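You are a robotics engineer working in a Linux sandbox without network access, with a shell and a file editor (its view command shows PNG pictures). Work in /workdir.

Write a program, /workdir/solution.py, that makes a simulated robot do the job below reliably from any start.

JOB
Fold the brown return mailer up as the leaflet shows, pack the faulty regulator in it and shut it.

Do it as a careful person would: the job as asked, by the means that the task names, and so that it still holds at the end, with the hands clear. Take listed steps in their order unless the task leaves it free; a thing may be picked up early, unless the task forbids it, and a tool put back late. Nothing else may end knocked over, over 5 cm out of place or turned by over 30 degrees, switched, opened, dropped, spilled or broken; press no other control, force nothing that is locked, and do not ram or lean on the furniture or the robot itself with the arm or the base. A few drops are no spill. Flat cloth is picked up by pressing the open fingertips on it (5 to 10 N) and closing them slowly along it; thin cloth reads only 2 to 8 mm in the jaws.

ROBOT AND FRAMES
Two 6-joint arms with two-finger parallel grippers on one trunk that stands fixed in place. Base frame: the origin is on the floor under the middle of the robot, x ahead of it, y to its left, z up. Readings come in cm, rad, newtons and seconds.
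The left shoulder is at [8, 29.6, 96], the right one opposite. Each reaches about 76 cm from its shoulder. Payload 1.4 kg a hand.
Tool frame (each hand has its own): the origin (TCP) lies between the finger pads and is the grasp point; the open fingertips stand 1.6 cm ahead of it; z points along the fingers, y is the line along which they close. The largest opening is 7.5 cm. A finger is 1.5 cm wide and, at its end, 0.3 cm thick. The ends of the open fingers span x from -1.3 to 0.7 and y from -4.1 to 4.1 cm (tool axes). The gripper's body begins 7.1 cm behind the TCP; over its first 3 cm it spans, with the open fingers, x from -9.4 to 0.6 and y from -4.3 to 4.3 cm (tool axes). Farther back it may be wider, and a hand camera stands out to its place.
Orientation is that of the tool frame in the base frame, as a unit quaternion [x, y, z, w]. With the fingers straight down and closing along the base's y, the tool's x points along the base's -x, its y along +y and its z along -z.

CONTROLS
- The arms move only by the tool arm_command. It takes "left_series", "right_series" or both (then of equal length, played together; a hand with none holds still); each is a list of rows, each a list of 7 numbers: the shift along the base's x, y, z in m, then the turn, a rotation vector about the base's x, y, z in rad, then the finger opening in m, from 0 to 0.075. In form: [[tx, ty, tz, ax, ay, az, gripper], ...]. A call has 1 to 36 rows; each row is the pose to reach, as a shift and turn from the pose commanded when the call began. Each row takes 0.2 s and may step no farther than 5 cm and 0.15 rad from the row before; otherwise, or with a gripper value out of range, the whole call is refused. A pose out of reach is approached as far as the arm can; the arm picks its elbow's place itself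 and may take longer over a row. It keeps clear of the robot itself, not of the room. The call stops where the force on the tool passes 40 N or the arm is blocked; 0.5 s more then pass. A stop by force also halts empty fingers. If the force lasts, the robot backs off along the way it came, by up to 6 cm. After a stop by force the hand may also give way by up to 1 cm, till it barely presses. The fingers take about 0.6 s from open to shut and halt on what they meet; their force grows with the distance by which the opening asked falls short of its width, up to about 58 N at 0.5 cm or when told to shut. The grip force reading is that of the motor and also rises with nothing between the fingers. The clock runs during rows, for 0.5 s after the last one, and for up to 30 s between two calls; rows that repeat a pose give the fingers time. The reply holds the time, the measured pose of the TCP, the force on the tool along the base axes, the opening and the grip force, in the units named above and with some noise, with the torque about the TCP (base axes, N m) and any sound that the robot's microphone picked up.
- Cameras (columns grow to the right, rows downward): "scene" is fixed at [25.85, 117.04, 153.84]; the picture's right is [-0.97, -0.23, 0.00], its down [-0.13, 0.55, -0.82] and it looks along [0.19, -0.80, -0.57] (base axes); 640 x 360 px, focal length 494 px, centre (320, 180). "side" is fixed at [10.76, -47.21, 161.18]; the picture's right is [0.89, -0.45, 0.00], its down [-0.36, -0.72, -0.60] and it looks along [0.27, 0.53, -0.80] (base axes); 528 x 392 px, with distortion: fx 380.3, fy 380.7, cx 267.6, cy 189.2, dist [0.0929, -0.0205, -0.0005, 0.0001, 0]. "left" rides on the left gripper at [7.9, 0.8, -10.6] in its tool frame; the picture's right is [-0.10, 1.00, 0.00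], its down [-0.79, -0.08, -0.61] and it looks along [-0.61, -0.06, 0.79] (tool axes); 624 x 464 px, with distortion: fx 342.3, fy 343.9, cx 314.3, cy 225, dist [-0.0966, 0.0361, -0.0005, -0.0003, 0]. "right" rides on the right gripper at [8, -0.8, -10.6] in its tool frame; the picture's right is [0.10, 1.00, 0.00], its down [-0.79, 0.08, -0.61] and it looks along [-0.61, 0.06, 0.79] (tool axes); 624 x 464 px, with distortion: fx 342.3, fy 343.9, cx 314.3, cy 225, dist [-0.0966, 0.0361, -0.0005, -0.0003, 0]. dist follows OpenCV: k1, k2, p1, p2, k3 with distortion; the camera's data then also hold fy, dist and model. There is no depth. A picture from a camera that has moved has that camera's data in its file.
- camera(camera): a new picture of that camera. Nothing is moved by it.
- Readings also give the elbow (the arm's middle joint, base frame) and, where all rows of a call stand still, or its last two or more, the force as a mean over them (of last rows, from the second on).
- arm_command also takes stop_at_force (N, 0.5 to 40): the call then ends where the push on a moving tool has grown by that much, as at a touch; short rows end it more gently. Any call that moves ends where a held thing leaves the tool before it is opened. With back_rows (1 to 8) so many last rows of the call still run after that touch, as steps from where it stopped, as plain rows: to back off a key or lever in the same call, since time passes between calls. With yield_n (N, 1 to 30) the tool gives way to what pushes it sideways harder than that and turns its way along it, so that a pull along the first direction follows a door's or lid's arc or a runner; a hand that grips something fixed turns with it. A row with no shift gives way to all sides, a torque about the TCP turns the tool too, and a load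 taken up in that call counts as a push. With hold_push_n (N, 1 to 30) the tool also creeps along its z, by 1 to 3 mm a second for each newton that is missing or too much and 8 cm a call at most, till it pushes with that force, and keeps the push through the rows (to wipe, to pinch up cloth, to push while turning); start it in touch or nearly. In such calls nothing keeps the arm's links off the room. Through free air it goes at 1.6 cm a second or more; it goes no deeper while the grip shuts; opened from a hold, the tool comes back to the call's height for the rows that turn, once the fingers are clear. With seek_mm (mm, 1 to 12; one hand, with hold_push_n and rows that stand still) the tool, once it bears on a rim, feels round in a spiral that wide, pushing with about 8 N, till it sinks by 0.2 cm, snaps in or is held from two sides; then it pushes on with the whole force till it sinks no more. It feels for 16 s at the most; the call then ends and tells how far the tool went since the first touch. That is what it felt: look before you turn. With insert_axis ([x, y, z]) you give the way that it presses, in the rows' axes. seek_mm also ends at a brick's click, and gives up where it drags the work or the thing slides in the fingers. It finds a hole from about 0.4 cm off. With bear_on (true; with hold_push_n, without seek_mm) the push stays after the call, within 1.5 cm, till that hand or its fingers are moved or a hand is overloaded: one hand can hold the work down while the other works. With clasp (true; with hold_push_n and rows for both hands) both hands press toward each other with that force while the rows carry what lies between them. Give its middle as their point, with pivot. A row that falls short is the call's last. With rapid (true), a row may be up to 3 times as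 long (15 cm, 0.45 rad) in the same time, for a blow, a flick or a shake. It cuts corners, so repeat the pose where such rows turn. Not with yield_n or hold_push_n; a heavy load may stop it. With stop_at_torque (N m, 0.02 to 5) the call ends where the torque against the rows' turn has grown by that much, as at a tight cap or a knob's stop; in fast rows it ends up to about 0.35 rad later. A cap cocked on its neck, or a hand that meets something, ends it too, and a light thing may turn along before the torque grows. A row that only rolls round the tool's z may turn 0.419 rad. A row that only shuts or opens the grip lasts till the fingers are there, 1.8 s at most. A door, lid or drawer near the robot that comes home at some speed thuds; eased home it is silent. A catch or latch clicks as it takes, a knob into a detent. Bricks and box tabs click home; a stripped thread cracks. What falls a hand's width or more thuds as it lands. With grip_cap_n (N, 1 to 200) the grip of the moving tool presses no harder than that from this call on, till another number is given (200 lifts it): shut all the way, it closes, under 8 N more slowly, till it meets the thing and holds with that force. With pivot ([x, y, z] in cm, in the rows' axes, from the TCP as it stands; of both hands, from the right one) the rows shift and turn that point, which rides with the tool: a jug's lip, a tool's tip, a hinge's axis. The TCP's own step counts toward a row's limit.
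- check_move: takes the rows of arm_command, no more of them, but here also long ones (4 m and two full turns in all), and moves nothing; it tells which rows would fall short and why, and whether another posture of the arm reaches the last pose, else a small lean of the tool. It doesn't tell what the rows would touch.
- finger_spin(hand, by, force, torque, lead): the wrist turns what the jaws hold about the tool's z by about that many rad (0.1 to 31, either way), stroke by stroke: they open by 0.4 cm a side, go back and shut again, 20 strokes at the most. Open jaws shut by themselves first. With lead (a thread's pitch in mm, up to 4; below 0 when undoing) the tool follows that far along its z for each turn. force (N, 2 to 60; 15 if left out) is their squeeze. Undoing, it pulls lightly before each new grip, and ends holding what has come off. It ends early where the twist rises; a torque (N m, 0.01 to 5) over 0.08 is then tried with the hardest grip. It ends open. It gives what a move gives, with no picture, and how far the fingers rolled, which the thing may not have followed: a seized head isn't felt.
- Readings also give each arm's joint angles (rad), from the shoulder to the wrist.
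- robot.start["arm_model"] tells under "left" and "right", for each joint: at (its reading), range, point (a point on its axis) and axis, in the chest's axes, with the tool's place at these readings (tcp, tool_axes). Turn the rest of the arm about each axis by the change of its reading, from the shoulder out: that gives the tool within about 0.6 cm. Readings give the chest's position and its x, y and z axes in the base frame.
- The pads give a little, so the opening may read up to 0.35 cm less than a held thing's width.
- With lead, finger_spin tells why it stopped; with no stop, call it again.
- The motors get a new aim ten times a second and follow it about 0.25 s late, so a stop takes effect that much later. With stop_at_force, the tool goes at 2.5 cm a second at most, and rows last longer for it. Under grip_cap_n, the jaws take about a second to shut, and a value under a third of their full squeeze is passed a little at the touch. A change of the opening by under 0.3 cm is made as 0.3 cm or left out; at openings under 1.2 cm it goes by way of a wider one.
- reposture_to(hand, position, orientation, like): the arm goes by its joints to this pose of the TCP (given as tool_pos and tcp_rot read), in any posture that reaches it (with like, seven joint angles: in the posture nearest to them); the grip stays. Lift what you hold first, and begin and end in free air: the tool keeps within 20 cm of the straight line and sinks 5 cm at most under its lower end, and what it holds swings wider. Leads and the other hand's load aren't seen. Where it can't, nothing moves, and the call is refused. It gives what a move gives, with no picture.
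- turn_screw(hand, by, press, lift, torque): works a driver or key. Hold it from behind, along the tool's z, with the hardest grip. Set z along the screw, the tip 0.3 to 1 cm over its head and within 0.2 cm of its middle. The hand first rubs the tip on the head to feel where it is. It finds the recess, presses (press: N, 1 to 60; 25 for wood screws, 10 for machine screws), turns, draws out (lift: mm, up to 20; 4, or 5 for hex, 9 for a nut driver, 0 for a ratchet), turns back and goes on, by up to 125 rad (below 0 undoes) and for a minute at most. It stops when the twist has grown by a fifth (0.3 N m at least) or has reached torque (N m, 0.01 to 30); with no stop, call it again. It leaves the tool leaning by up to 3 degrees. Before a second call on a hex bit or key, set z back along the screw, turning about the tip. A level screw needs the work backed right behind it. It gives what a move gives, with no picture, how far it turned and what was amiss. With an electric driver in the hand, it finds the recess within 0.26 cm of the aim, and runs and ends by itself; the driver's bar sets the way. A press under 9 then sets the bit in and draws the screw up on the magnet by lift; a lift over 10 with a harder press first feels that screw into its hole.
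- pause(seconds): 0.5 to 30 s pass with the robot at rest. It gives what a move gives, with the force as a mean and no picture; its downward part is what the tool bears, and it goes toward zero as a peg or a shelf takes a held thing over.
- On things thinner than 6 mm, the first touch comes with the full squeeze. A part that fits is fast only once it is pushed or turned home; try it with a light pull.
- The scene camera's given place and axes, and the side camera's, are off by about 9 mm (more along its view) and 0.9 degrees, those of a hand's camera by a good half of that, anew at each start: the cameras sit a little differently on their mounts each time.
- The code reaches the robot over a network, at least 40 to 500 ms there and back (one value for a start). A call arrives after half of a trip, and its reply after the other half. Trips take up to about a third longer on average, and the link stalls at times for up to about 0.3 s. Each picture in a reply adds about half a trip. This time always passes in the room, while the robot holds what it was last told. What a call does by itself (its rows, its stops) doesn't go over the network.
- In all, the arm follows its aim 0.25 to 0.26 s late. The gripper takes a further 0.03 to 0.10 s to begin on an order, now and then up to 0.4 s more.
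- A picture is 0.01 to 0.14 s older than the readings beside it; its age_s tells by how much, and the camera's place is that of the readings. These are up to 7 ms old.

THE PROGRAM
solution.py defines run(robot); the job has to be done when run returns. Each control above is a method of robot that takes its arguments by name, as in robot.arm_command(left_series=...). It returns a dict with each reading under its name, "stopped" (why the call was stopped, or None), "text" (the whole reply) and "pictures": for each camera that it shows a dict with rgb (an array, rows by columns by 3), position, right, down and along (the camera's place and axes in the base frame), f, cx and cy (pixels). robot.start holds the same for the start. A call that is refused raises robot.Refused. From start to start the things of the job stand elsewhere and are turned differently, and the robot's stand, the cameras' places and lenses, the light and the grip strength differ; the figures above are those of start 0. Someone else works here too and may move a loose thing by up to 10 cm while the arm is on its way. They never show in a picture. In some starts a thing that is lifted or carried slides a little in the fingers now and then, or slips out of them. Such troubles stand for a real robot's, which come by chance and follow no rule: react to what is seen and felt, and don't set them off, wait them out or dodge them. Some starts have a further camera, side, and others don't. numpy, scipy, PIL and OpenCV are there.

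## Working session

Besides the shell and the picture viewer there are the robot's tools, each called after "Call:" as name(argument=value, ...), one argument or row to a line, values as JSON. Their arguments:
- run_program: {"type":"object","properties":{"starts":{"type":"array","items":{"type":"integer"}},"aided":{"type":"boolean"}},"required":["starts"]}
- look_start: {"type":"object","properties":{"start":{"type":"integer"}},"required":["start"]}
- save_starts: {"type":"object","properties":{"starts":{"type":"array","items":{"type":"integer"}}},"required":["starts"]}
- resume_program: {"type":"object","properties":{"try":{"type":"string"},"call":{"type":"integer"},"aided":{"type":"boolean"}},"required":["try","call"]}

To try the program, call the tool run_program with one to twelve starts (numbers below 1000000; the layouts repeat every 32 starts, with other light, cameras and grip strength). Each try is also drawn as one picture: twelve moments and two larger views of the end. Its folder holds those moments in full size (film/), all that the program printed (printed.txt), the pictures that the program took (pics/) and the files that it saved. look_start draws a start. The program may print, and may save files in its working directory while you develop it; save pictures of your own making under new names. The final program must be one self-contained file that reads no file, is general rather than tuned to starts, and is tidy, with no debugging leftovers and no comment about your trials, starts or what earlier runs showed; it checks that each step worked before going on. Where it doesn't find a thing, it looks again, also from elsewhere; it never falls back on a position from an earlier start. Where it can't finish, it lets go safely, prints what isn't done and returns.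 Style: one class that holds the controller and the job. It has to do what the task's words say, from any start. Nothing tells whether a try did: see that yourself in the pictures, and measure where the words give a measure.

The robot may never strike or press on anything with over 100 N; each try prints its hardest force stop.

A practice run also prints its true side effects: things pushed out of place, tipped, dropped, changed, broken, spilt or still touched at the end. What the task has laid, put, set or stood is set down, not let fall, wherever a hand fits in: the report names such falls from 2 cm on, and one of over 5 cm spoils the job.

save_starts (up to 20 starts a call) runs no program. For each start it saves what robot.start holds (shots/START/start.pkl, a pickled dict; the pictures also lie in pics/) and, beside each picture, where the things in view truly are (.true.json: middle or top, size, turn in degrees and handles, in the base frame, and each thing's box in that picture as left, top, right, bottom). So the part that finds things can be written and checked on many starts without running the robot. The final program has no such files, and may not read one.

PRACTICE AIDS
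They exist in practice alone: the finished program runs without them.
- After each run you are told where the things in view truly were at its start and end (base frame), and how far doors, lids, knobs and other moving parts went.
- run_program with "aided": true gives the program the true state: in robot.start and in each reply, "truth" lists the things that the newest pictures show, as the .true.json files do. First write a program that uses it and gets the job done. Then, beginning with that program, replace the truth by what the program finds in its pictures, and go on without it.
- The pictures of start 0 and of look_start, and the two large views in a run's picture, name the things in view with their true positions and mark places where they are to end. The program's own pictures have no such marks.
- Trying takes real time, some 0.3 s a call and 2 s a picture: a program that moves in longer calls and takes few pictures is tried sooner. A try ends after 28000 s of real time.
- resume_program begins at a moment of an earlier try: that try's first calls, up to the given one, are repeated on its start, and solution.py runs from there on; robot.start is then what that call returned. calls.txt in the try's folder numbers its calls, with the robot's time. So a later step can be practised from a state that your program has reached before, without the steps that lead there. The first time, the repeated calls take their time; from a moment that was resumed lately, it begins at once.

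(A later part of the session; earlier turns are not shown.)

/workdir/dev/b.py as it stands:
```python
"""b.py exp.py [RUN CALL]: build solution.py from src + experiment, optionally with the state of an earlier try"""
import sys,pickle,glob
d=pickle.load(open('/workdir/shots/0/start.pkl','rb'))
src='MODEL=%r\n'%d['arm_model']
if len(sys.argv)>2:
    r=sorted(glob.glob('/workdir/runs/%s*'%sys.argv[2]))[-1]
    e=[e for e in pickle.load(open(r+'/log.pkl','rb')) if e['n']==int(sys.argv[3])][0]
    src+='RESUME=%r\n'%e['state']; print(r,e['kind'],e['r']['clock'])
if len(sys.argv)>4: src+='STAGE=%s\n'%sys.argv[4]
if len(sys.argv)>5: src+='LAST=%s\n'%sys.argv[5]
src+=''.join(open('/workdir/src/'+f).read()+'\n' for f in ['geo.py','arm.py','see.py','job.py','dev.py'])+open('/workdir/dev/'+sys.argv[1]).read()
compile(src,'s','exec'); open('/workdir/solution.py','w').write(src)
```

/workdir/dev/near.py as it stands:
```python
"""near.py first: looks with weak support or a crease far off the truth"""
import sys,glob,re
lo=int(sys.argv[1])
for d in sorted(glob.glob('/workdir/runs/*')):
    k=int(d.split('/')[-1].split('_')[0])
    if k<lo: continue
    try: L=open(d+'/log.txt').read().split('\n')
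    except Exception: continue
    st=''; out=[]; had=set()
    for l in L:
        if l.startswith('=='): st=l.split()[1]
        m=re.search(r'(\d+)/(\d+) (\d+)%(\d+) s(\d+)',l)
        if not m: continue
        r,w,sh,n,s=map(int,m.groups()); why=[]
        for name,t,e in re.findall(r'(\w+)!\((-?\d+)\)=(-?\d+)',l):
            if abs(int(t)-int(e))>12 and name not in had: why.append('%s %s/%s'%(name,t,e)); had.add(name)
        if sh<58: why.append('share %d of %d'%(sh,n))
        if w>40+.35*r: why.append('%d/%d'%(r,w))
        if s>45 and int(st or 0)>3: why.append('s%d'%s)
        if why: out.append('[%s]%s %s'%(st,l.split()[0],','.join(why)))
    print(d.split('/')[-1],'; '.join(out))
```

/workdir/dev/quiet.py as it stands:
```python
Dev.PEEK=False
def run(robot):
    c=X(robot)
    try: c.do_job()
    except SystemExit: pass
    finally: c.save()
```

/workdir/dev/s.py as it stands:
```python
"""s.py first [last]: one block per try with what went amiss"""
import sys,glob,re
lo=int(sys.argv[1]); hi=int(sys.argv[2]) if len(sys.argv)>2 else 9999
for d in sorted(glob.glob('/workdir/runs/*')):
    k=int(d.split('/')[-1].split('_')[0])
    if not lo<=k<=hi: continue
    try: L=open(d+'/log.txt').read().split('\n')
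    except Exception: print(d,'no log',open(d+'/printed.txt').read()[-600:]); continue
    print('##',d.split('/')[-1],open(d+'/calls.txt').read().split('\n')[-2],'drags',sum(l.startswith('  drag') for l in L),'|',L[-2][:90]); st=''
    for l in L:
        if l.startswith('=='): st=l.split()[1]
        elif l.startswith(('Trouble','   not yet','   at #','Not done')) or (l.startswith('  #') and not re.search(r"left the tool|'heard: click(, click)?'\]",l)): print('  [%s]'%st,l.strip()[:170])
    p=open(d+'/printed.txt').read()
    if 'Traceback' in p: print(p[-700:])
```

Call:
resume_program(
  try="103_start93",
  call=148,
  aided=true,
)

```text
start 93: the program ran to its end; ended at 477 s after 39 calls; force stops 0; side effects: rp mailer front is still touched; picture: runs/105_start93/film.png
truly, at the start (base frame, cm): brown return mailer middle [39.6, 9.9, 74.1], turned -59.0 degrees; faulty regulator middle [42.8, -28.1, 76.0], turned -89.0 degrees; brown return mailer inside top [39.9, 10.1, 74.3], turned -59.0 degrees; brown return mailer left back ear middle [40.6, 23.9, 74.1], turned to 0.0 degrees (shut 90.0, open 0.0); brown return mailer left outer wall middle [33.4, 20.1, 74.1], turned to -0.0 degrees (shut 90.0, open 0.0); brown return mailer left wall top middle [31.8, 22.7, 74.1], turned to 0.0 degrees (shut 90.0, open 0.0); brown return mailer left inner wall middle [30.3, 25.2, 74.1], turned to 0.0 degrees (shut 90.0, open 0.0); brown return mailer back wall middle [46.7, 14.2, 74.1], turned to -0.0 degrees (shut 90.0, open 0.0); brown return mailer left lid wing middle [48.5, 27.1, 74.1], turned to 0.0 degrees (shut 90.0, open 0.0); brown return mailer left front ear middle [26.6, 15.4, 74.1], turned to -0.0 degrees (shut 90.0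, open 0.0); brown return mailer lid middle [53.6, 18.4, 74.1], turned to -0.0 degrees (shut 90.0, open 0.0); brown return mailer front wall middle [32.5, 5.6, 74.1], turned to 0.0 degrees (shut 90.0, open 0.0); brown return mailer right front ear middle [38.5, -4.2, 74.1], turned to -0.0 degrees (shut 90.0, open 0.0); brown return mailer right back ear middle [52.5, 4.3, 74.1], turned to 0.0 degrees (shut 90.0, open 0.0); brown return mailer tuck flap middle [60.3, 22.4, 74.1], turned to -0.0 degrees (shut 90.0, open 0.0); brown return mailer right outer wall middle [45.8, -0.4, 74.1], turned to -0.0 degrees (shut 90.0, open 0.0)
truly, at the end (base frame, cm): brown return mailer middle [42.5, 7.7, 74.1], turned -85.0 degrees; faulty regulator middle [42.8, -28.1, 76.0], turned -89.0 degrees; brown return mailer inside top [42.9, 7.8, 74.3], turned -85.0 degrees; brown return mailer front wall middle [36.8, 7.3, 76.8], turned to 89.3 degrees (shut 90.0, open 0.0); brown return mailer left front ear middle [35.9, 18.7, 76.7], turned to 0.1 degrees (shut 90.0, open 0.0); brown return mailer right front ear middle [40.0, -1.2, 76.7], turned to 96.4 degrees (shut 90.0, open 0.0); brown return mailer right wall top middle [43.7, -7.2, 74.2], turned to -0.0 degrees (shut 90.0, open 0.0); brown return mailer right outer wall middle [43.5, -4.2, 74.2], turned to 1.0 degrees (shut 90.0, open 0.0); brown return mailer right inner wall middle [43.9, -10.1, 74.3], turned to 0.0 degrees (shut 90.0, open 0.0); brown return mailer left outer wall middle [41.6, 19.7, 74.2], turned to 0.3 degrees (shut 90.0, open 0.0); brown return mailer left wall top middle [41.3, 22.7, 74.2], turned to 0.0 degrees (shut 90.0, open 0.0); brown return mailer right lid wing middle [49.9, -1.8, 85.0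], turned to 0.4 degrees (shut 90.0, open 0.0); brown return mailer back wall middle [48.4, 8.2, 76.8], turned to 84.6 degrees (shut 90.0, open 0.0); brown return mailer right back ear middle [50.5, -2.8, 76.5], turned to -29.7 degrees (shut 90.0, open 0.0); brown return mailer left back ear middle [48.7, 19.4, 76.5], turned to -29.5 degrees (shut 90.0, open 0.0); brown return mailer left inner wall middle [41.1, 25.6, 74.2], turned to -0.0 degrees (shut 90.0, open 0.0)
truly, parts that move: brown return mailer left back ear turns from 90 (shut) to 0 (open) degrees: 0 at the start, -56.6 to 0.2 on the way, -29.5 at the end; brown return mailer left outer wall turns from 90 (shut) to 0 (open) degrees: -0 at the start, -0 to 1 on the way, 0.3 at the end; brown return mailer left wall top turns from 90 (shut) to 0 (open) degrees: 0 at the start, 0 to 0 on the way, 0 at the end; brown return mailer left inner wall turns from 90 (shut) to 0 (open) degrees: 0 at the start, 0 to 0 on the way, -0 at the end; brown return mailer back wall turns from 90 (shut) to 0 (open) degrees: -0 at the start, -0.1 to 154 on the way, 84.6 at the end; brown return mailer left lid wing turns from 90 (shut) to 0 (open) degrees: 0 at the start, 0 to 0.2 on the way, 0.2 at the end; brown return mailer left front ear turns from 90 (shut) to 0 (open) degrees: -0 at the start, -0 to 0.5 on the way, 0.1 at the end; brown return mailer lid turns from 90 (shut) to 0 (open) degrees: -0 at the start, -11.8 to 19.3 on the way, 0.4 at the end
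8 187 #187 r (43.0 10.0 -83) err(0.5 2.3 2.4) frontearR 96 | frontearR=95 736/33 84%410 s4
```

```bash
cd /workdir && cat runs/105*/log.txt | cut -c1-200
```

```text
== 7 folding the crease "front" 148
#151 l (39.5 15.6 1) err(0.6 2.1 2.6)  |  568/6 95%237 s1 
   pinch 0.2
   plan right front tilt 4 margin 0.60 gap -2.1 19 27
#155 r (39.3 15.6 1) err(0.4 2.1 1.9)  |  596/5 96%213 s3 
   plan right front tilt 4 margin 0.58 gap -2.3 19 27
   pinch 0.22
#166 r (39.5 15.7 2) err(-0.1 -0.8 2.2) front 50 back 85 | front!(50)=64 back!(85)=92 543/54 43%194 s10 f0.18
== 8 folding the crease "frontearR" 166
#170 l (39.0 18.5 2) err(-0.6 2.0 2.2)  | front!(50)=63 640/107 70%192 s65 f0.19
#173 l (38.7 17.9 2) err(-0.9 1.4 2.6)  |  842/39 88%222 s50 
   pinch 0.22
#179 r (42.7 10.0 -83) err(0.2 2.3 2.6) front 89 |  667/31 86%230 s8 f0.30
#182 r (43.2 10.0 -82) err(0.7 2.3 3.0)  |  319/13 81%330 s11 
#187 r (43.0 10.0 -83) err(0.5 2.3 2.4) frontearR 96 | frontearR=95 736/33 84%410 s4 
```

```bash
cd /workdir && python3 dev/b.py quiet.py
```

```text
(no output)
```

Call:
run_program(
  starts=[102,103,104,105,106,107],
  aided=true,
)

```text
start 102: the program ran to its end; ended at 1150 s after 437 calls; force stops 0; side effects: none; picture: runs/106_start102/film.png
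truly, at the start (base frame, cm): brown return mailer middle [41.0, 11.3, 74.1], turned -53.0 degrees; faulty regulator middle [44.3, -23.3, 76.0], turned 34.0 degrees; brown return mailer inside top [41.4, 11.6, 74.3], turned -53.0 degrees; brown return mailer left front ear middle [27.6, 15.4, 74.1], turned to -0.0 degrees (shut 90.0, open 0.0); brown return mailer left outer wall middle [33.7, 20.8, 74.1], turned to -0.0 degrees (shut 90.0, open 0.0); brown return mailer left wall top middle [31.9, 23.2, 74.1], turned to 0.0 degrees (shut 90.0, open 0.0); brown return mailer left inner wall middle [30.1, 25.5, 74.1], turned to 0.0 degrees (shut 90.0, open 0.0); brown return mailer front wall middle [34.5, 6.3, 74.1], turned to 0.0 degrees (shut 90.0, open 0.0); brown return mailer left back ear middle [40.6, 25.4, 74.1], turned to 0.0 degrees (shut 90.0, open 0.0); brown return mailer back wall middle [47.6, 16.4, 74.1], turned to -0.0 degrees (shut 90.0, open 0.0); brown return mailer right front ear middle [41.5, -2.8, 74.1], turned to -0.0 degrees (shut 90.0, open 0.0); brown return mailer left lid wing middle [48.0, 29.4, 74.1], turned to 0.0 degrees (shut 90.0, open 0.0); brown return mailer right outer wall middle [48.3, 1.8, 74.1], turned to -0.0 degrees (shut 90.0, open 0.0); regulator tray middle [43.9, -23.5, 74.7], turned 34.0 degrees; brown return mailer lid middle [54.1, 21.3, 74.1], turned to -0.0 degrees (shut 90.0, open 0.0); brown return mailer right wall top middle [50.2, -0.6, 74.1], turned to 0.0 degrees (shut 90.0, open 0.0)
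truly, at the end (base frame, cm): brown return mailer middle [40.7, 10.2, 74.1], turned -92.0 degrees; faulty regulator middle [41.0, 10.1, 75.9], turned 88.0 degrees; brown return mailer inside top [41.1, 10.2, 74.3], turned -92.0 degrees; regulator tray middle [43.9, -23.5, 74.7], turned 34.0 degrees; brown return mailer left wall top middle [41.1, 19.2, 79.4], turned to 92.1 degrees (shut 90.0, open 0.0); brown return mailer left front ear middle [37.9, 19.4, 76.7], turned to 89.5 degrees (shut 90.0, open 0.0); brown return mailer left outer wall middle [41.1, 19.6, 76.8], turned to 89.5 degrees (shut 90.0, open 0.0); brown return mailer left inner wall middle [41.0, 18.9, 76.8], turned to 87.2 degrees (shut 90.0, open 0.0); brown return mailer left lid wing middle [41.0, 18.3, 77.3], turned to 93.6 degrees (shut 90.0, open 0.0); brown return mailer left back ear middle [44.2, 19.1, 76.6], turned to 89.5 degrees (shut 90.0, open 0.0); brown return mailer front wall middle [35.0, 10.4, 76.8], turned to 89.3 degrees (shut 90.0, open 0.0); brown return mailer tuck flap middle [35.3, 10.4, 76.7], turned to 88.3 degrees (shut 90.0, open 0.0); brown return mailer lid middle [40.8, 10.2, 79.2], turned to 91.2 degrees (shut 90.0, open 0.0); brown return mailer back wall middle [46.3, 10.0, 76.8], turned to 91.2 degrees (shut 90.0, open 0.0)
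truly, parts that move: brown return mailer left front ear turns from 90 (shut) to 0 (open) degrees: -0 at the start, -0 to 164.3 on the way, 89.5 at the end; brown return mailer left outer wall turns from 90 (shut) to 0 (open) degrees: -0 at the start, -0 to 90.5 on the way, 89.5 at the end; brown return mailer left wall top turns from 90 (shut) to 0 (open) degrees: 0 at the start, 0 to 99.2 on the way, 92.1 at the end; brown return mailer left inner wall turns from 90 (shut) to 0 (open) degrees: 0 at the start, 0 to 111.4 on the way, 87.2 at the end; brown return mailer front wall turns from 90 (shut) to 0 (open) degrees: 0 at the start, -0.1 to 95.9 on the way, 89.3 at the end; brown return mailer left back ear turns from 90 (shut) to 0 (open) degrees: 0 at the start, -51.6 to 149.3 on the way, 89.5 at the end; brown return mailer back wall turns from 90 (shut) to 0 (open) degrees: -0 at the start, -0.1 to 152.6 on the way, 91.2 at the end; brown return mailer right front ear turns from 90 (shut) to 0 (open) degrees: -0 at the start, -0 to 156.4 on the way, 89.5 at the end
20 437 The regulator is packed and the mailer is shut.

start 103: the program ran to its end; ended at 1104 s after 395 calls; force stops 1, the hardest at 43 N; side effects: none; picture: runs/106_start103/film.png
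truly, at the start (base frame, cm): brown return mailer middle [46.5, 20.9, 74.1], turned -17.0 degrees; faulty regulator middle [52.2, -13.7, 76.0], turned 155.0 degrees; brown return mailer inside top [46.7, 21.3, 74.3], turned -17.0 degrees; brown return mailer left wall top middle [32.2, 25.4, 74.1], turned to -0.0 degrees (shut 90.0, open 0.0); brown return mailer left inner wall middle [29.4, 26.3, 74.1], turned to 0.0 degrees (shut 90.0, open 0.0); brown return mailer left outer wall middle [35.1, 24.5, 74.1], turned to -0.0 degrees (shut 90.0, open 0.0); brown return mailer left back ear middle [38.1, 32.2, 74.1], turned to 0.0 degrees (shut 90.0, open 0.0); brown return mailer left front ear middle [33.2, 16.6, 74.1], turned to -0.0 degrees (shut 90.0, open 0.0); brown return mailer left lid wing middle [41.9, 39.8, 74.1], turned to 0.0 degrees (shut 90.0, open 0.0); brown return mailer back wall middle [49.0, 28.9, 74.1], turned to -0.0 degrees (shut 90.0, open 0.0); brown return mailer front wall middle [44.1, 13.0, 74.1], turned to 0.0 degrees (shut 90.0, open 0.0); brown return mailer lid middle [51.5, 36.6, 74.1], turned to -0.0 degrees (shut 90.0, open 0.0); brown return mailer tuck flap middle [53.8, 44.0, 74.1], turned to -0.0 degrees (shut 90.0, open 0.0); brown return mailer right outer wall middle [58.0, 17.3, 74.1], turned to -0.0 degrees (shut 90.0, open 0.0); brown return mailer right back ear middle [59.9, 25.3, 74.1], turned to 0.0 degrees (shut 90.0, open 0.0); brown return mailer right front ear middle [55.0, 9.7, 74.1], turned to -0.0 degrees (shut 90.0, open 0.0)
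truly, at the end (base frame, cm): brown return mailer middle [40.5, 12.7, 74.1], turned -86.0 degrees; faulty regulator middle [40.8, 11.8, 75.9], turned -86.0 degrees; brown return mailer left wall top middle [39.9, 21.7, 79.4], turned to 90.6 degrees (shut 90.0, open 0.0); brown return mailer left front ear middle [36.7, 21.5, 76.7], turned to 89.5 degrees (shut 90.0, open 0.0); brown return mailer left outer wall middle [39.9, 22.0, 76.8], turned to 89.5 degrees (shut 90.0, open 0.0); brown return mailer left inner wall middle [39.9, 21.3, 76.8], turned to 88.7 degrees (shut 90.0, open 0.0); brown return mailer left lid wing middle [39.9, 20.8, 77.3], turned to 92.1 degrees (shut 90.0, open 0.0); brown return mailer left back ear middle [43.0, 21.9, 76.6], turned to 89.5 degrees (shut 90.0, open 0.0); brown return mailer lid middle [40.5, 12.7, 79.2], turned to 91.0 degrees (shut 90.0, open 0.0); brown return mailer front wall middle [34.8, 12.3, 76.8], turned to 89.1 degrees (shut 90.0, open 0.0); brown return mailer tuck flap middle [35.1, 12.4, 76.7], turned to 88.5 degrees (shut 90.0, open 0.0); regulator tray middle [52.6, -13.9, 74.7], turned 155.0 degrees; brown return mailer back wall middle [46.0, 13.1, 76.8], turned to 91.4 degrees (shut 90.0, open 0.0)
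truly, parts that move: brown return mailer left wall top turns from 90 (shut) to 0 (open) degrees: -0 at the start, -0 to 98.2 on the way, 90.6 at the end; brown return mailer left inner wall turns from 90 (shut) to 0 (open) degrees: 0 at the start, 0 to 111.1 on the way, 88.7 at the end; brown return mailer left outer wall turns from 90 (shut) to 0 (open) degrees: -0 at the start, -0 to 90.5 on the way, 89.5 at the end; brown return mailer left back ear turns from 90 (shut) to 0 (open) degrees: 0 at the start, -41.9 to 143.5 on the way, 89.5 at the end; brown return mailer left front ear turns from 90 (shut) to 0 (open) degrees: -0 at the start, -0 to 164.6 on the way, 89.5 at the end; brown return mailer left lid wing turns from 90 (shut) to 0 (open) degrees: 0 at the start, 0 to 155.1 on the way, 92.1 at the end; brown return mailer back wall turns from 90 (shut) to 0 (open) degrees: -0 at the start, -0.1 to 150 on the way, 91.4 at the end; brown return mailer front wall turns from 90 (shut) to 0 (open) degrees: 0 at the start, 0 to 97.4 on the way, 89.1 at the end
20 395 The regulator is packed and the mailer is shut.

start 104: the program ran to its end; ended at 1152 s after 383 calls; force stops 0; side effects: none; picture: runs/106_start104/film.png
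truly, at the start (base frame, cm): brown return mailer middle [53.7, 15.4, 74.1], turned 26.0 degrees; faulty regulator middle [60.4, -29.6, 76.0], turned -99.0 degrees; brown return mailer inside top [53.5, 15.8, 74.3], turned 26.0 degrees; brown return mailer left back ear middle [39.8, 17.7, 74.1], turned to 0.0 degrees (shut 90.0, open 0.0); brown return mailer left lid wing middle [37.3, 25.9, 74.1], turned to 0.0 degrees (shut 90.0, open 0.0); brown return mailer left inner wall middle [37.6, 7.6, 74.1], turned to -0.0 degrees (shut 90.0, open 0.0); brown return mailer left wall top middle [40.2, 8.9, 74.1], turned to -0.0 degrees (shut 90.0, open 0.0); brown return mailer left outer wall middle [42.9, 10.2, 74.1], turned to -0.0 degrees (shut 90.0, open 0.0); brown return mailer back wall middle [50.1, 22.9, 74.1], turned to -0.0 degrees (shut 90.0, open 0.0); brown return mailer lid middle [46.5, 30.2, 74.1], turned to -0.0 degrees (shut 90.0, open 0.0); brown return mailer left front ear middle [47.0, 3.1, 74.1], turned to -0.0 degrees (shut 90.0, open 0.0); brown return mailer tuck flap middle [43.1, 37.2, 74.1], turned to -0.0 degrees (shut 90.0, open 0.0); brown return mailer front wall middle [57.3, 8.0, 74.1], turned to 0.0 degrees (shut 90.0, open 0.0); regulator tray middle [60.4, -29.2, 74.7], turned -99.0 degrees; brown return mailer right lid wing middle [55.5, 34.8, 74.1], turned to 0.0 degrees (shut 90.0, open 0.0); brown return mailer right back ear middle [60.4, 27.8, 74.1], turned to 0.0 degrees (shut 90.0, open 0.0)
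truly, at the end (base frame, cm): brown return mailer middle [46.2, 12.0, 74.1], turned -94.0 degrees; faulty regulator middle [46.8, 11.4, 75.9], turned -94.0 degrees; brown return mailer inside top [46.6, 12.0, 74.3], turned -94.0 degrees; brown return mailer left front ear middle [43.6, 21.2, 76.7], turned to 89.5 degrees (shut 90.0, open 0.0); brown return mailer left wall top middle [46.8, 21.0, 79.4], turned to 92.1 degrees (shut 90.0, open 0.0); brown return mailer left outer wall middle [46.8, 21.4, 76.8], turned to 89.5 degrees (shut 90.0, open 0.0); brown return mailer left inner wall middle [46.8, 20.7, 76.8], turned to 87.1 degrees (shut 90.0, open 0.0); brown return mailer left lid wing middle [46.7, 20.2, 77.3], turned to 91.5 degrees (shut 90.0, open 0.0); regulator tray middle [60.4, -29.2, 74.7], turned -99.0 degrees; brown return mailer left back ear middle [49.9, 20.8, 76.6], turned to 89.5 degrees (shut 90.0, open 0.0); brown return mailer front wall middle [40.5, 12.4, 76.8], turned to 89.1 degrees (shut 90.0, open 0.0); brown return mailer tuck flap middle [40.8, 12.4, 76.7], turned to 88.5 degrees (shut 90.0, open 0.0); brown return mailer lid middle [46.3, 12.0, 79.2], turned to 91.0 degrees (shut 90.0, open 0.0)
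truly, parts that move: brown return mailer left back ear turns from 90 (shut) to 0 (open) degrees: 0 at the start, -58.7 to 152.7 on the way, 89.5 at the end; brown return mailer left lid wing turns from 90 (shut) to 0 (open) degrees: 0 at the start, 0 to 158.3 on the way, 91.5 at the end; brown return mailer left inner wall turns from 90 (shut) to 0 (open) degrees: -0 at the start, -0 to 111.1 on the way, 87.1 at the end; brown return mailer left wall top turns from 90 (shut) to 0 (open) degrees: -0 at the start, -0.1 to 98.9 on the way, 92.1 at the end; brown return mailer left outer wall turns from 90 (shut) to 0 (open) degrees: -0 at the start, -0 to 90.5 on the way, 89.5 at the end; brown return mailer back wall turns from 90 (shut) to 0 (open) degrees: -0 at the start, -0.1 to 154.6 on the way, 91.4 at the end; brown return mailer lid turns from 90 (shut) to 0 (open) degrees: -0 at the start, -17 to 91 on the way, 91 at the end; brown return mailer left front ear turns from 90 (shut) to 0 (open) degrees: -0 at the start, -0 to 165.5 on the way, 89.5 at the end
20 383 The regulator is packed and the mailer is shut.

start 105: the program ran to its end; ended at 1260 s after 423 calls; force stops 0; side effects: none; picture: runs/106_start105/film.png
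truly, at the start (base frame, cm): brown return mailer middle [48.3, 3.3, 74.1], turned -52.0 degrees; faulty regulator middle [40.3, -33.1, 76.0], turned -159.0 degrees; brown return mailer inside top [48.6, 3.5, 74.3], turned -52.0 degrees; brown return mailer left front ear middle [34.8, 7.2, 74.1], turned to -0.0 degrees (shut 90.0, open 0.0); brown return mailer left inner wall middle [37.2, 17.4, 74.1], turned to 0.0 degrees (shut 90.0, open 0.0); brown return mailer left wall top middle [39.0, 15.1, 74.1], turned to 0.0 degrees (shut 90.0, open 0.0); brown return mailer left outer wall middle [40.8, 12.7, 74.1], turned to -0.0 degrees (shut 90.0, open 0.0); regulator tray middle [40.7, -33.0, 74.7], turned -159.0 degrees; brown return mailer left back ear middle [47.6, 17.4, 74.1], turned to 0.0 degrees (shut 90.0, open 0.0); brown return mailer front wall middle [41.8, -1.8, 74.1], turned to 0.0 degrees (shut 90.0, open 0.0); brown return mailer right front ear middle [48.9, -10.8, 74.1], turned to -0.0 degrees (shut 90.0, open 0.0); brown return mailer back wall middle [54.8, 8.4, 74.1], turned to -0.0 degrees (shut 90.0, open 0.0); brown return mailer left lid wing middle [55.0, 21.5, 74.1], turned to 0.0 degrees (shut 90.0, open 0.0); brown return mailer right outer wall middle [55.7, -6.1, 74.1], turned to -0.0 degrees (shut 90.0, open 0.0); brown return mailer right wall top middle [57.5, -8.5, 74.1], turned to 0.0 degrees (shut 90.0, open 0.0); brown return mailer right inner wall middle [59.4, -10.8, 74.1], turned to 0.0 degrees (shut 90.0, open 0.0)
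truly, at the end (base frame, cm): brown return mailer middle [40.5, 10.8, 74.1], turned -90.0 degrees; faulty regulator middle [41.0, 10.4, 75.9], turned -90.0 degrees; brown return mailer inside top [40.9, 10.8, 74.3], turned -90.0 degrees; regulator tray middle [40.7, -33.0, 74.7], turned -159.0 degrees; brown return mailer left wall top middle [40.4, 19.8, 79.4], turned to 92.3 degrees (shut 90.0, open 0.0); brown return mailer left front ear middle [37.2, 19.8, 76.7], turned to 89.5 degrees (shut 90.0, open 0.0); brown return mailer left outer wall middle [40.4, 20.1, 76.8], turned to 89.5 degrees (shut 90.0, open 0.0); brown return mailer left inner wall middle [40.4, 19.4, 76.8], turned to 86.9 degrees (shut 90.0, open 0.0); brown return mailer left lid wing middle [40.4, 19.0, 77.3], turned to 90.2 degrees (shut 90.0, open 0.0); brown return mailer left back ear middle [43.5, 19.8, 76.6], turned to 89.5 degrees (shut 90.0, open 0.0); brown return mailer lid middle [40.5, 10.8, 79.2], turned to 91.1 degrees (shut 90.0, open 0.0); brown return mailer front wall middle [34.8, 10.7, 76.8], turned to 89.1 degrees (shut 90.0, open 0.0); brown return mailer tuck flap middle [35.1, 10.7, 76.7], turned to 88.5 degrees (shut 90.0, open 0.0); brown return mailer back wall middle [46.0, 10.8, 76.8], turned to 91.3 degrees (shut 90.0, open 0.0)
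truly, parts that move: brown return mailer left front ear turns from 90 (shut) to 0 (open) degrees: -0 at the start, -0 to 163.7 on the way, 89.5 at the end; brown return mailer left inner wall turns from 90 (shut) to 0 (open) degrees: 0 at the start, 0 to 108.8 on the way, 86.9 at the end; brown return mailer left wall top turns from 90 (shut) to 0 (open) degrees: 0 at the start, -0.1 to 99.1 on the way, 92.3 at the end; brown return mailer left outer wall turns from 90 (shut) to 0 (open) degrees: -0 at the start, -0 to 90.5 on the way, 89.5 at the end; brown return mailer left back ear turns from 90 (shut) to 0 (open) degrees: 0 at the start, -55.2 to 147.5 on the way, 89.5 at the end; brown return mailer front wall turns from 90 (shut) to 0 (open) degrees: 0 at the start, 0 to 91.4 on the way, 89.1 at the end; brown return mailer right front ear turns from 90 (shut) to 0 (open) degrees: -0 at the start, -0 to 158.9 on the way, 89.5 at the end; brown return mailer back wall turns from 90 (shut) to 0 (open) degrees: -0 at the start, -0.1 to 153.6 on the way, 91.3 at the end
20 423 The regulator is packed and the mailer is shut.

start 106: the program ran to its end; ended at 1113 s after 399 calls; force stops 0; side effects: none; picture: runs/106_start106/film.png
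truly, at the start (base frame, cm): brown return mailer middle [33.7, 23.0, 74.1], turned -105.0 degrees; faulty regulator middle [50.1, -14.2, 76.0], turned 149.0 degrees; brown return mailer inside top [34.1, 22.9, 74.3], turned -105.0 degrees; brown return mailer left front ear middle [28.7, 36.1, 74.1], turned to -0.0 degrees (shut 90.0, open 0.0); brown return mailer left outer wall middle [36.7, 34.6, 74.1], turned to -0.0 degrees (shut 90.0, open 0.0); brown return mailer left wall top middle [37.5, 37.5, 74.1], turned to 0.0 degrees (shut 90.0, open 0.0); brown return mailer left inner wall middle [38.2, 40.3, 74.1], turned to 0.0 degrees (shut 90.0, open 0.0); brown return mailer left back ear middle [44.5, 32.0, 74.1], turned to 0.0 degrees (shut 90.0, open 0.0); brown return mailer front wall middle [25.7, 25.1, 74.1], turned to 0.0 degrees (shut 90.0, open 0.0); brown return mailer back wall middle [41.7, 20.8, 74.1], turned to -0.0 degrees (shut 90.0, open 0.0); brown return mailer left lid wing middle [52.3, 28.5, 74.1], turned to 0.0 degrees (shut 90.0, open 0.0); brown return mailer right front ear middle [22.9, 13.9, 74.1], turned to -0.0 degrees (shut 90.0, open 0.0); brown return mailer lid middle [49.6, 18.8, 74.1], turned to -0.0 degrees (shut 90.0, open 0.0); brown return mailer right outer wall middle [30.6, 11.4, 74.1], turned to -0.0 degrees (shut 90.0, open 0.0); brown return mailer right back ear middle [38.7, 9.8, 74.1], turned to 0.0 degrees (shut 90.0, open 0.0); brown return mailer right wall top middle [29.9, 8.5, 74.1], turned to 0.0 degrees (shut 90.0, open 0.0)
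truly, at the end (base frame, cm): brown return mailer middle [40.6, 11.3, 74.1], turned -87.0 degrees; faulty regulator middle [41.3, 10.7, 75.9], turned -108.0 degrees; brown return mailer inside top [41.0, 11.3, 74.3], turned -87.0 degrees; brown return mailer left wall top middle [40.1, 20.3, 79.4], turned to 91.8 degrees (shut 90.0, open 0.0); brown return mailer left front ear middle [36.9, 20.1, 76.7], turned to 89.5 degrees (shut 90.0, open 0.0); brown return mailer left outer wall middle [40.1, 20.6, 76.8], turned to 89.5 degrees (shut 90.0, open 0.0); brown return mailer left inner wall middle [40.1, 19.9, 76.8], turned to 87.5 degrees (shut 90.0, open 0.0); brown return mailer left lid wing middle [40.2, 19.4, 77.3], turned to 92.5 degrees (shut 90.0, open 0.0); brown return mailer left back ear middle [43.2, 20.5, 76.6], turned to 89.5 degrees (shut 90.0, open 0.0); regulator tray middle [50.4, -14.4, 74.7], turned 149.0 degrees; brown return mailer lid middle [40.6, 11.3, 79.2], turned to 91.0 degrees (shut 90.0, open 0.0); brown return mailer front wall middle [34.9, 11.0, 76.8], turned to 89.1 degrees (shut 90.0, open 0.0); brown return mailer tuck flap middle [35.2, 11.0, 76.7], turned to 88.5 degrees (shut 90.0, open 0.0); brown return mailer back wall middle [46.2, 11.6, 76.8], turned to 91.4 degrees (shut 90.0, open 0.0)
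truly, parts that move: brown return mailer left front ear turns from 90 (shut) to 0 (open) degrees: -0 at the start, -0 to 167 on the way, 89.5 at the end; brown return mailer left outer wall turns from 90 (shut) to 0 (open) degrees: -0 at the start, -0 to 90.5 on the way, 89.5 at the end; brown return mailer left wall top turns from 90 (shut) to 0 (open) degrees: 0 at the start, -0.1 to 98.8 on the way, 91.8 at the end; brown return mailer left inner wall turns from 90 (shut) to 0 (open) degrees: 0 at the start, 0 to 109.6 on the way, 87.5 at the end; brown return mailer left back ear turns from 90 (shut) to 0 (open) degrees: 0 at the start, -49.5 to 146.8 on the way, 89.5 at the end; brown return mailer front wall turns from 90 (shut) to 0 (open) degrees: 0 at the start, 0 to 91.4 on the way, 89.1 at the end; brown return mailer back wall turns from 90 (shut) to 0 (open) degrees: -0 at the start, -0.1 to 152 on the way, 91.4 at the end; brown return mailer left lid wing turns from 90 (shut) to 0 (open) degrees: 0 at the start, 0 to 155.2 on the way, 92.5 at the end
20 399 The regulator is packed and the mailer is shut.

start 107: the program ran to its end; ended at 1196 s after 420 calls; force stops 0; side effects: none; picture: runs/106_start107/film.png
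truly, at the start (base frame, cm): brown return mailer middle [45.9, 22.5, 74.1], turned -142.0 degrees; faulty regulator middle [48.7, -15.6, 76.0], turned 88.0 degrees; brown return mailer inside top [46.1, 22.2, 74.3], turned -142.0 degrees; regulator tray middle [48.7, -16.0, 74.7], turned 88.0 degrees; brown return mailer front wall middle [40.8, 29.1, 74.1], turned to 0.0 degrees (shut 90.0, open 0.0); brown return mailer right front ear middle [31.8, 22.0, 74.1], turned to -0.0 degrees (shut 90.0, open 0.0); brown return mailer left front ear middle [50.0, 36.0, 74.1], turned to -0.0 degrees (shut 90.0, open 0.0)
truly, at the end (base frame, cm): brown return mailer middle [39.5, 12.2, 74.1], turned -86.0 degrees; faulty regulator middle [39.8, 12.6, 75.9], turned 95.0 degrees; brown return mailer inside top [39.9, 12.3, 74.3], turned -86.0 degrees; brown return mailer left wall top middle [38.9, 21.3, 79.4], turned to 92.6 degrees (shut 90.0, open 0.0); brown return mailer left front ear middle [35.7, 21.0, 76.7], turned to 89.5 degrees (shut 90.0, open 0.0); brown return mailer left outer wall middle [38.9, 21.6, 76.8], turned to 89.5 degrees (shut 90.0, open 0.0); brown return mailer left inner wall middle [38.9, 20.9, 76.8], turned to 86.6 degrees (shut 90.0, open 0.0); brown return mailer left lid wing middle [38.9, 20.3, 77.3], turned to 93.6 degrees (shut 90.0, open 0.0); brown return mailer left back ear middle [42.0, 21.4, 76.6], turned to 89.5 degrees (shut 90.0, open 0.0); regulator tray middle [48.7, -16.0, 74.7], turned 88.0 degrees; brown return mailer lid middle [39.5, 12.3, 79.2], turned to 91.1 degrees (shut 90.0, open 0.0); brown return mailer front wall middle [33.8, 11.9, 76.8], turned to 89.1 degrees (shut 90.0, open 0.0); brown return mailer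 tuck flap middle [34.1, 11.9, 76.7], turned to 88.4 degrees (shut 90.0, open 0.0); brown return mailer back wall middle [45.0, 12.6, 76.8], turned to 91.3 degrees (shut 90.0, open 0.0)
truly, parts that move: brown return mailer front wall turns from 90 (shut) to 0 (open) degrees: 0 at the start, 0 to 95.5 on the way, 89.1 at the end; brown return mailer right front ear turns from 90 (shut) to 0 (open) degrees: -0 at the start, -0 to 160.6 on the way, 89.5 at the end; brown return mailer left front ear turns from 90 (shut) to 0 (open) degrees: -0 at the start, -0 to 166.4 on the way, 89.5 at the end; brown return mailer right outer wall turns from 90 (shut) to 0 (open) degrees: -0 at the start, -0.1 to 90.4 on the way, 89.5 at the end; brown return mailer right wall top turns from 90 (shut) to 0 (open) degrees: 0 at the start, 0 to 98.6 on the way, 92.2 at the end; brown return mailer right inner wall turns from 90 (shut) to 0 (open) degrees: 0 at the start, 0 to 111.3 on the way, 87 at the end; brown return mailer right back ear turns from 90 (shut) to 0 (open) degrees: 0 at the start, -50.8 to 150.6 on the way, 89.5 at the end; brown return mailer back wall turns from 90 (shut) to 0 (open) degrees: -0 at the start, -0 to 152.4 on the way, 91.3 at the end
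20 420 The regulator is packed and the mailer is shut.
```

```bash
cd /workdir && python3 dev/s.py 106; python3 dev/near.py 106
```

```text
## 106_start102 437 1150.2 s arm_command drags 4 | The regulator is packed and the mailer is shut.
  [13] not yet rolling in a side wall [-2, 0, 0]
## 106_start103 395 1104.1 s arm_command drags 2 | The regulator is packed and the mailer is shut.
  [13] #256 ['heard: click, click', 'stopped in row 3 (left hand): the force on the tool passed its limit at 43 N (the readings are from after the ']
  [13] Trouble while rolling in a side wall: stopped in row 3 (left hand): the force on the tool passed its limit at 43 N (the readings are from after the stop); the commanded p
  [13] at #256 <lambda>>lock_side>roll_in>move>go
## 106_start104 383 1152.2 s arm_command drags 2 | The regulator is packed and the mailer is shut.
## 106_start105 423 1259.3 s arm_command drags 2 | The regulator is packed and the mailer is shut.
  [12] #240 ['the right forearm leant on something, up to 5 N']
  [14] Trouble while packing the regulator: the fingers did not take the regulator by its body
  [14] at #300 pack
## 106_start106 399 1112.6 s arm_command drags 3 | The regulator is packed and the mailer is shut.
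## 106_start107 420 1196.1 s arm_command drags 5 | The regulator is packed and the mailer is shut.
106_start102 [13]#297 frontearL 81/95
106_start103 [7]#142 backearL -17/-30; [13]#271 topL 80/66
106_start104 
106_start105 
106_start106 
106_start107 
```

```bash
cd /workdir && bash dev/l.sh 106_start102 13 13 | cut -c1-200; bash dev/l.sh 106_start105 12 12 | cut -c1-200;  bash dev/l.sh 106_start105 14 14 | cut -c1-200; sed -n '/def regulator_in_mailer/,/def flap_grip/p' src/job.py; cat dev/q.py
```

```text
== 13 rolling in a side wall 256
#259 l (42.4 11.1 -85) err(-0.3 1.5 3.0) topR 93 innerR 86 | front=88 885/7 88%238 s5 
#263 r (42.5 10.6 -85) err(-0.2 1.0 2.8)  |  857/2 89%171 s9 
   pinch 0.24
#268 l (42.6 10.9 -85) err(-0.3 1.3 2.9)  |  720/20 84%292 s4 f0.36
#271 l (42.4 11.1 -85) err(-0.5 1.5 2.5)  |  537/5 88%279 s7 
#297 l (42.2 11.4 -84) err(-0.4 1.5 2.5) frontearL 81 | outerL=-2 topL=-0 innerL=0 frontearL!(81)=95 741/3 76%337 s1 f0.51
   not yet rolling in a side wall [-2, 0, 0]
#300 l (42.2 11.3 -84) err(-0.4 1.4 2.2)  | frontearL!(81)=95 533/3 85%273 s7 
  #308 ['heard: click, click']
#312 l (41.9 11.7 -84) err(-0.5 1.5 2.4) outerL 90 topL 81 innerL 98 frontearL 90 | topL!(81)=90 innerL!(98)=88 967/2 93%179 s5 
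== 12 rolling in a side wall 208
#211 r (45.2 11.2 -83) err(-0.8 0.0 -0.1) front 52 | front=54 1252/27 79%258 s13 
#215 l (45.5 11.2 -83) err(-0.5 0.0 -0.4)  |  528/17 91%182 s5 
   pinch 0.22
#220 r (42.5 10.9 -84) err(-0.5 -0.1 -0.2) front 89 back 78 |  712/41 78%304 s6 f0.39
#223 r (42.6 11.3 -84) err(-0.4 0.3 0.0)  |  253/6 87%184 s5 
#229 r (42.8 11.1 -84) err(-0.2 0.1 0.1) back 91 |  517/10 95%258 s12 
  #240 ['the right forearm leant on something, up to 5 N']
  #245 ['heard: click, click']
#249 r (42.2 10.8 -84) err(-0.2 0.2 0.6) back 88 outerR 90 topR 81 innerR 98 frontearR 90 | topR!(81)=90 innerR!(98)=91 984/1 90%164 s19 
== 14 packing the regulator 281
#285 r (41.7 10.8 -84) err(-0.4 -0.1 -0.2) topL 93 innerL 86 | front=91 921/15 88%211 s5 
#289 r (41.7 10.8 -84) err(-0.4 -0.1 -0.2)  |  783/18 85%379 s3 f0.67
#295 reg [  39.87  -33.27 -158.23] [1.29 2.07] ([40.3, -33.1, 76.0], -159.0, 0)
   label [ 39.98 -33.24  -2.82] [ 39.87 -33.27  -2.76]
   plan right None tilt 4 margin 0.30 gap -0.2 7 9
   grip 3.16
Trouble while packing the regulator: the fingers did not take the regulator by its body
   at #300 pack
#305 l (41.7 10.9 -84) err(-0.4 0.0 -0.1)  |  689/1 81%365 s3 f0.82
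#309 r (41.7 10.8 -84) err(-0.4 -0.1 -0.2)  |  787/20 84%375 s2 f0.68
#315 reg [ 42.04 -34.17 166.49] [1.29 2.07] ([42.5, -33.9, 76.0], 166.0, 0)
   label [ 42.27 -34.09   2.85] [ 42.04 -34.17   2.91]
   plan right None tilt 4 margin 0.54 gap -0.2 7 9
   grip 5.05
#330 reg [41.42 11.07 93.62] [1.37 2.14] ([41.8, 10.5, 75.9], -85.0, 0)
    def regulator_in_mailer(self):
        x, y, turn = change_of(self.x[STAND], self.regulator)
        return np.r_[vec(x, y) @ rotv(self.x[5] * UP)[:2, :2], wrap(2 * deg(turn)) / 2]

    def packed(self):
        return (np.abs(self.regulator_in_mailer() - (0, 0.4, 0)) < (1.8, 1.9, 35)).all()

    def regulator_grips(self, hand):
        """Poses for taking the regulator across its round body and for setting it down, chosen for their reach and room."""
        def grips(turned, skew, twist, pitch):
            return (Pose(vec(*self.regulator[:2], TABLE + 1.3), down(deg(self.regulator[2]) + turned + skew, pitch), 7.5),
                    Pose(vec(0, -0.3, 1.17), down(180 + skew - twist, pitch)))

        def rating(choice):
            take, put = grips(*choice)
            poses = [take, backed_off(take, 8), *self.placed([put, shifted(put, 0, -1, 6.5)])]
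            q, margin = self.inverse(hand, np.array([p.place - p.turn @ TIP for p in poses]), np.array([p.turn for p in poses]))
            gaps = [self.clearance(hand, *where).min() for where in ((q[2:], 6.5, FINGER_ENDS), (q, 6.5, WHOLE_HAND), (q[:2], 7.5, FINGERS))]
            reach = np.interp(margin.min(), [-1, 0.14, 0.3], [-2.3, 0, 0.02])
            return reach + np.minimum(gaps, (1, 3, 3)) @ (0.15, 0.06, 0.06) - 0.004 * choice[2]
        return grips(*max(lattice([0, 180], [-25, -12, 0, 12, 25], [0, 10, 20], [20, 30, 40]), key=rating))

    def pack(self, hand='right'):
        self.withdraw()
        self.overview(hand)
        self.find_regulator()
        if self.packed():
            return
        unmoved = False
        for _ in range(3):
            (take, put), aimed = self.regulator_grips(hand), self.regulator[:2]
            self.travel(hand, self.plan(hand, [backed_off(take, 8)], None, True)[0])
            found = self.find_label(self.picture(hand))
            print('   label', found, self.regulator)  # DEV
            if unmoved or found is not None and np.linalg.norm(found[:2] - aimed) < 1.2:
                break
            self.find_regulator()
            unmoved = np.linalg.norm(self.regulator[:2] - aimed) < 1
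        else:
            raise Hitch('the regulator keeps moving')
        del self.obstacles['regulator']
        over = shifted(put, 0, -1, 6.5)
        outside = [over._replace(place=vec(17, -1.3, height)) for height in (4.3, 7.7)] + [over]
        inside = (np.abs(self.regulator_in_mailer()[:2]) < (9, 5.6)).all()
        poses = [backed_off(take, 3), take, shifted(take, 0, 0, 1 if inside else 3)._replace(opening=0)]
        poses += self.placed(([] if inside else outside) + [shifted(put, 0, 0, 2), put._replace(push=-4 * UP), over])
        near, at, *way, laid, clear = self.plan(hand, poses, None, True)
        self.move(hand, near, at, at, step=1.5)
        self.move(hand, *[(None, None, 0)] * 4)
        print('   grip', self.reply[hand + '_width'])  # DEV
        if not 4.5 < self.reply[hand + '_width'] < 5.6:
            raise Hitch('the fingers did not take the regulator by its body')
        self.move(hand, *way, carrying=True, step=2.5, turn=0.1)
        self.peek(hand)  # DEV
        self.move(hand, laid, laid, step=0.6, carrying=True)
        p, R = self.read(hand)
        self.move(hand, *[(p, R, 6.6)] * 4, (p + 2 * UP, R, 6.6), (*clear[:2], 6.6), step=1.5)
        self.regulator = self.x[STAND]
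        self.find_regulator()
        del self.obstacles['regulator']

    # ---- the lid

    def flap_grip(self, side, name, point, pitch, a, out=0.0, opening=0.0):
exec(open('/workdir/dev/base.py').read())
d=sorted(glob.glob('/workdir/runs/%s*'%sys.argv[1]))[-1]; h=sys.argv[2]
L=pickle.load(open(d+'/log.pkl','rb'))
for e in L:
    if e['n'] in map(int,sys.argv[3:]):
        r=e['r']; st=pickle.loads(e['state'])
        builtins.print(e['n'],e['kind'],e['stack'][:3],r['clock'],'pos',r[h+'_tool_pos'],'aim',st['aim'][h][0],'dR',deg(logr(Rotation.from_quat(r[h+'_tcp_rot']).as_matrix()@st['aim'][h][1].T)),'q',deg(r[h+'_joint angles']).round(),'F',r[h+'_contact_force'],'M',r[h+'_moment'],e['kind']=='pic' and e['pic'].get('age_s'))
```

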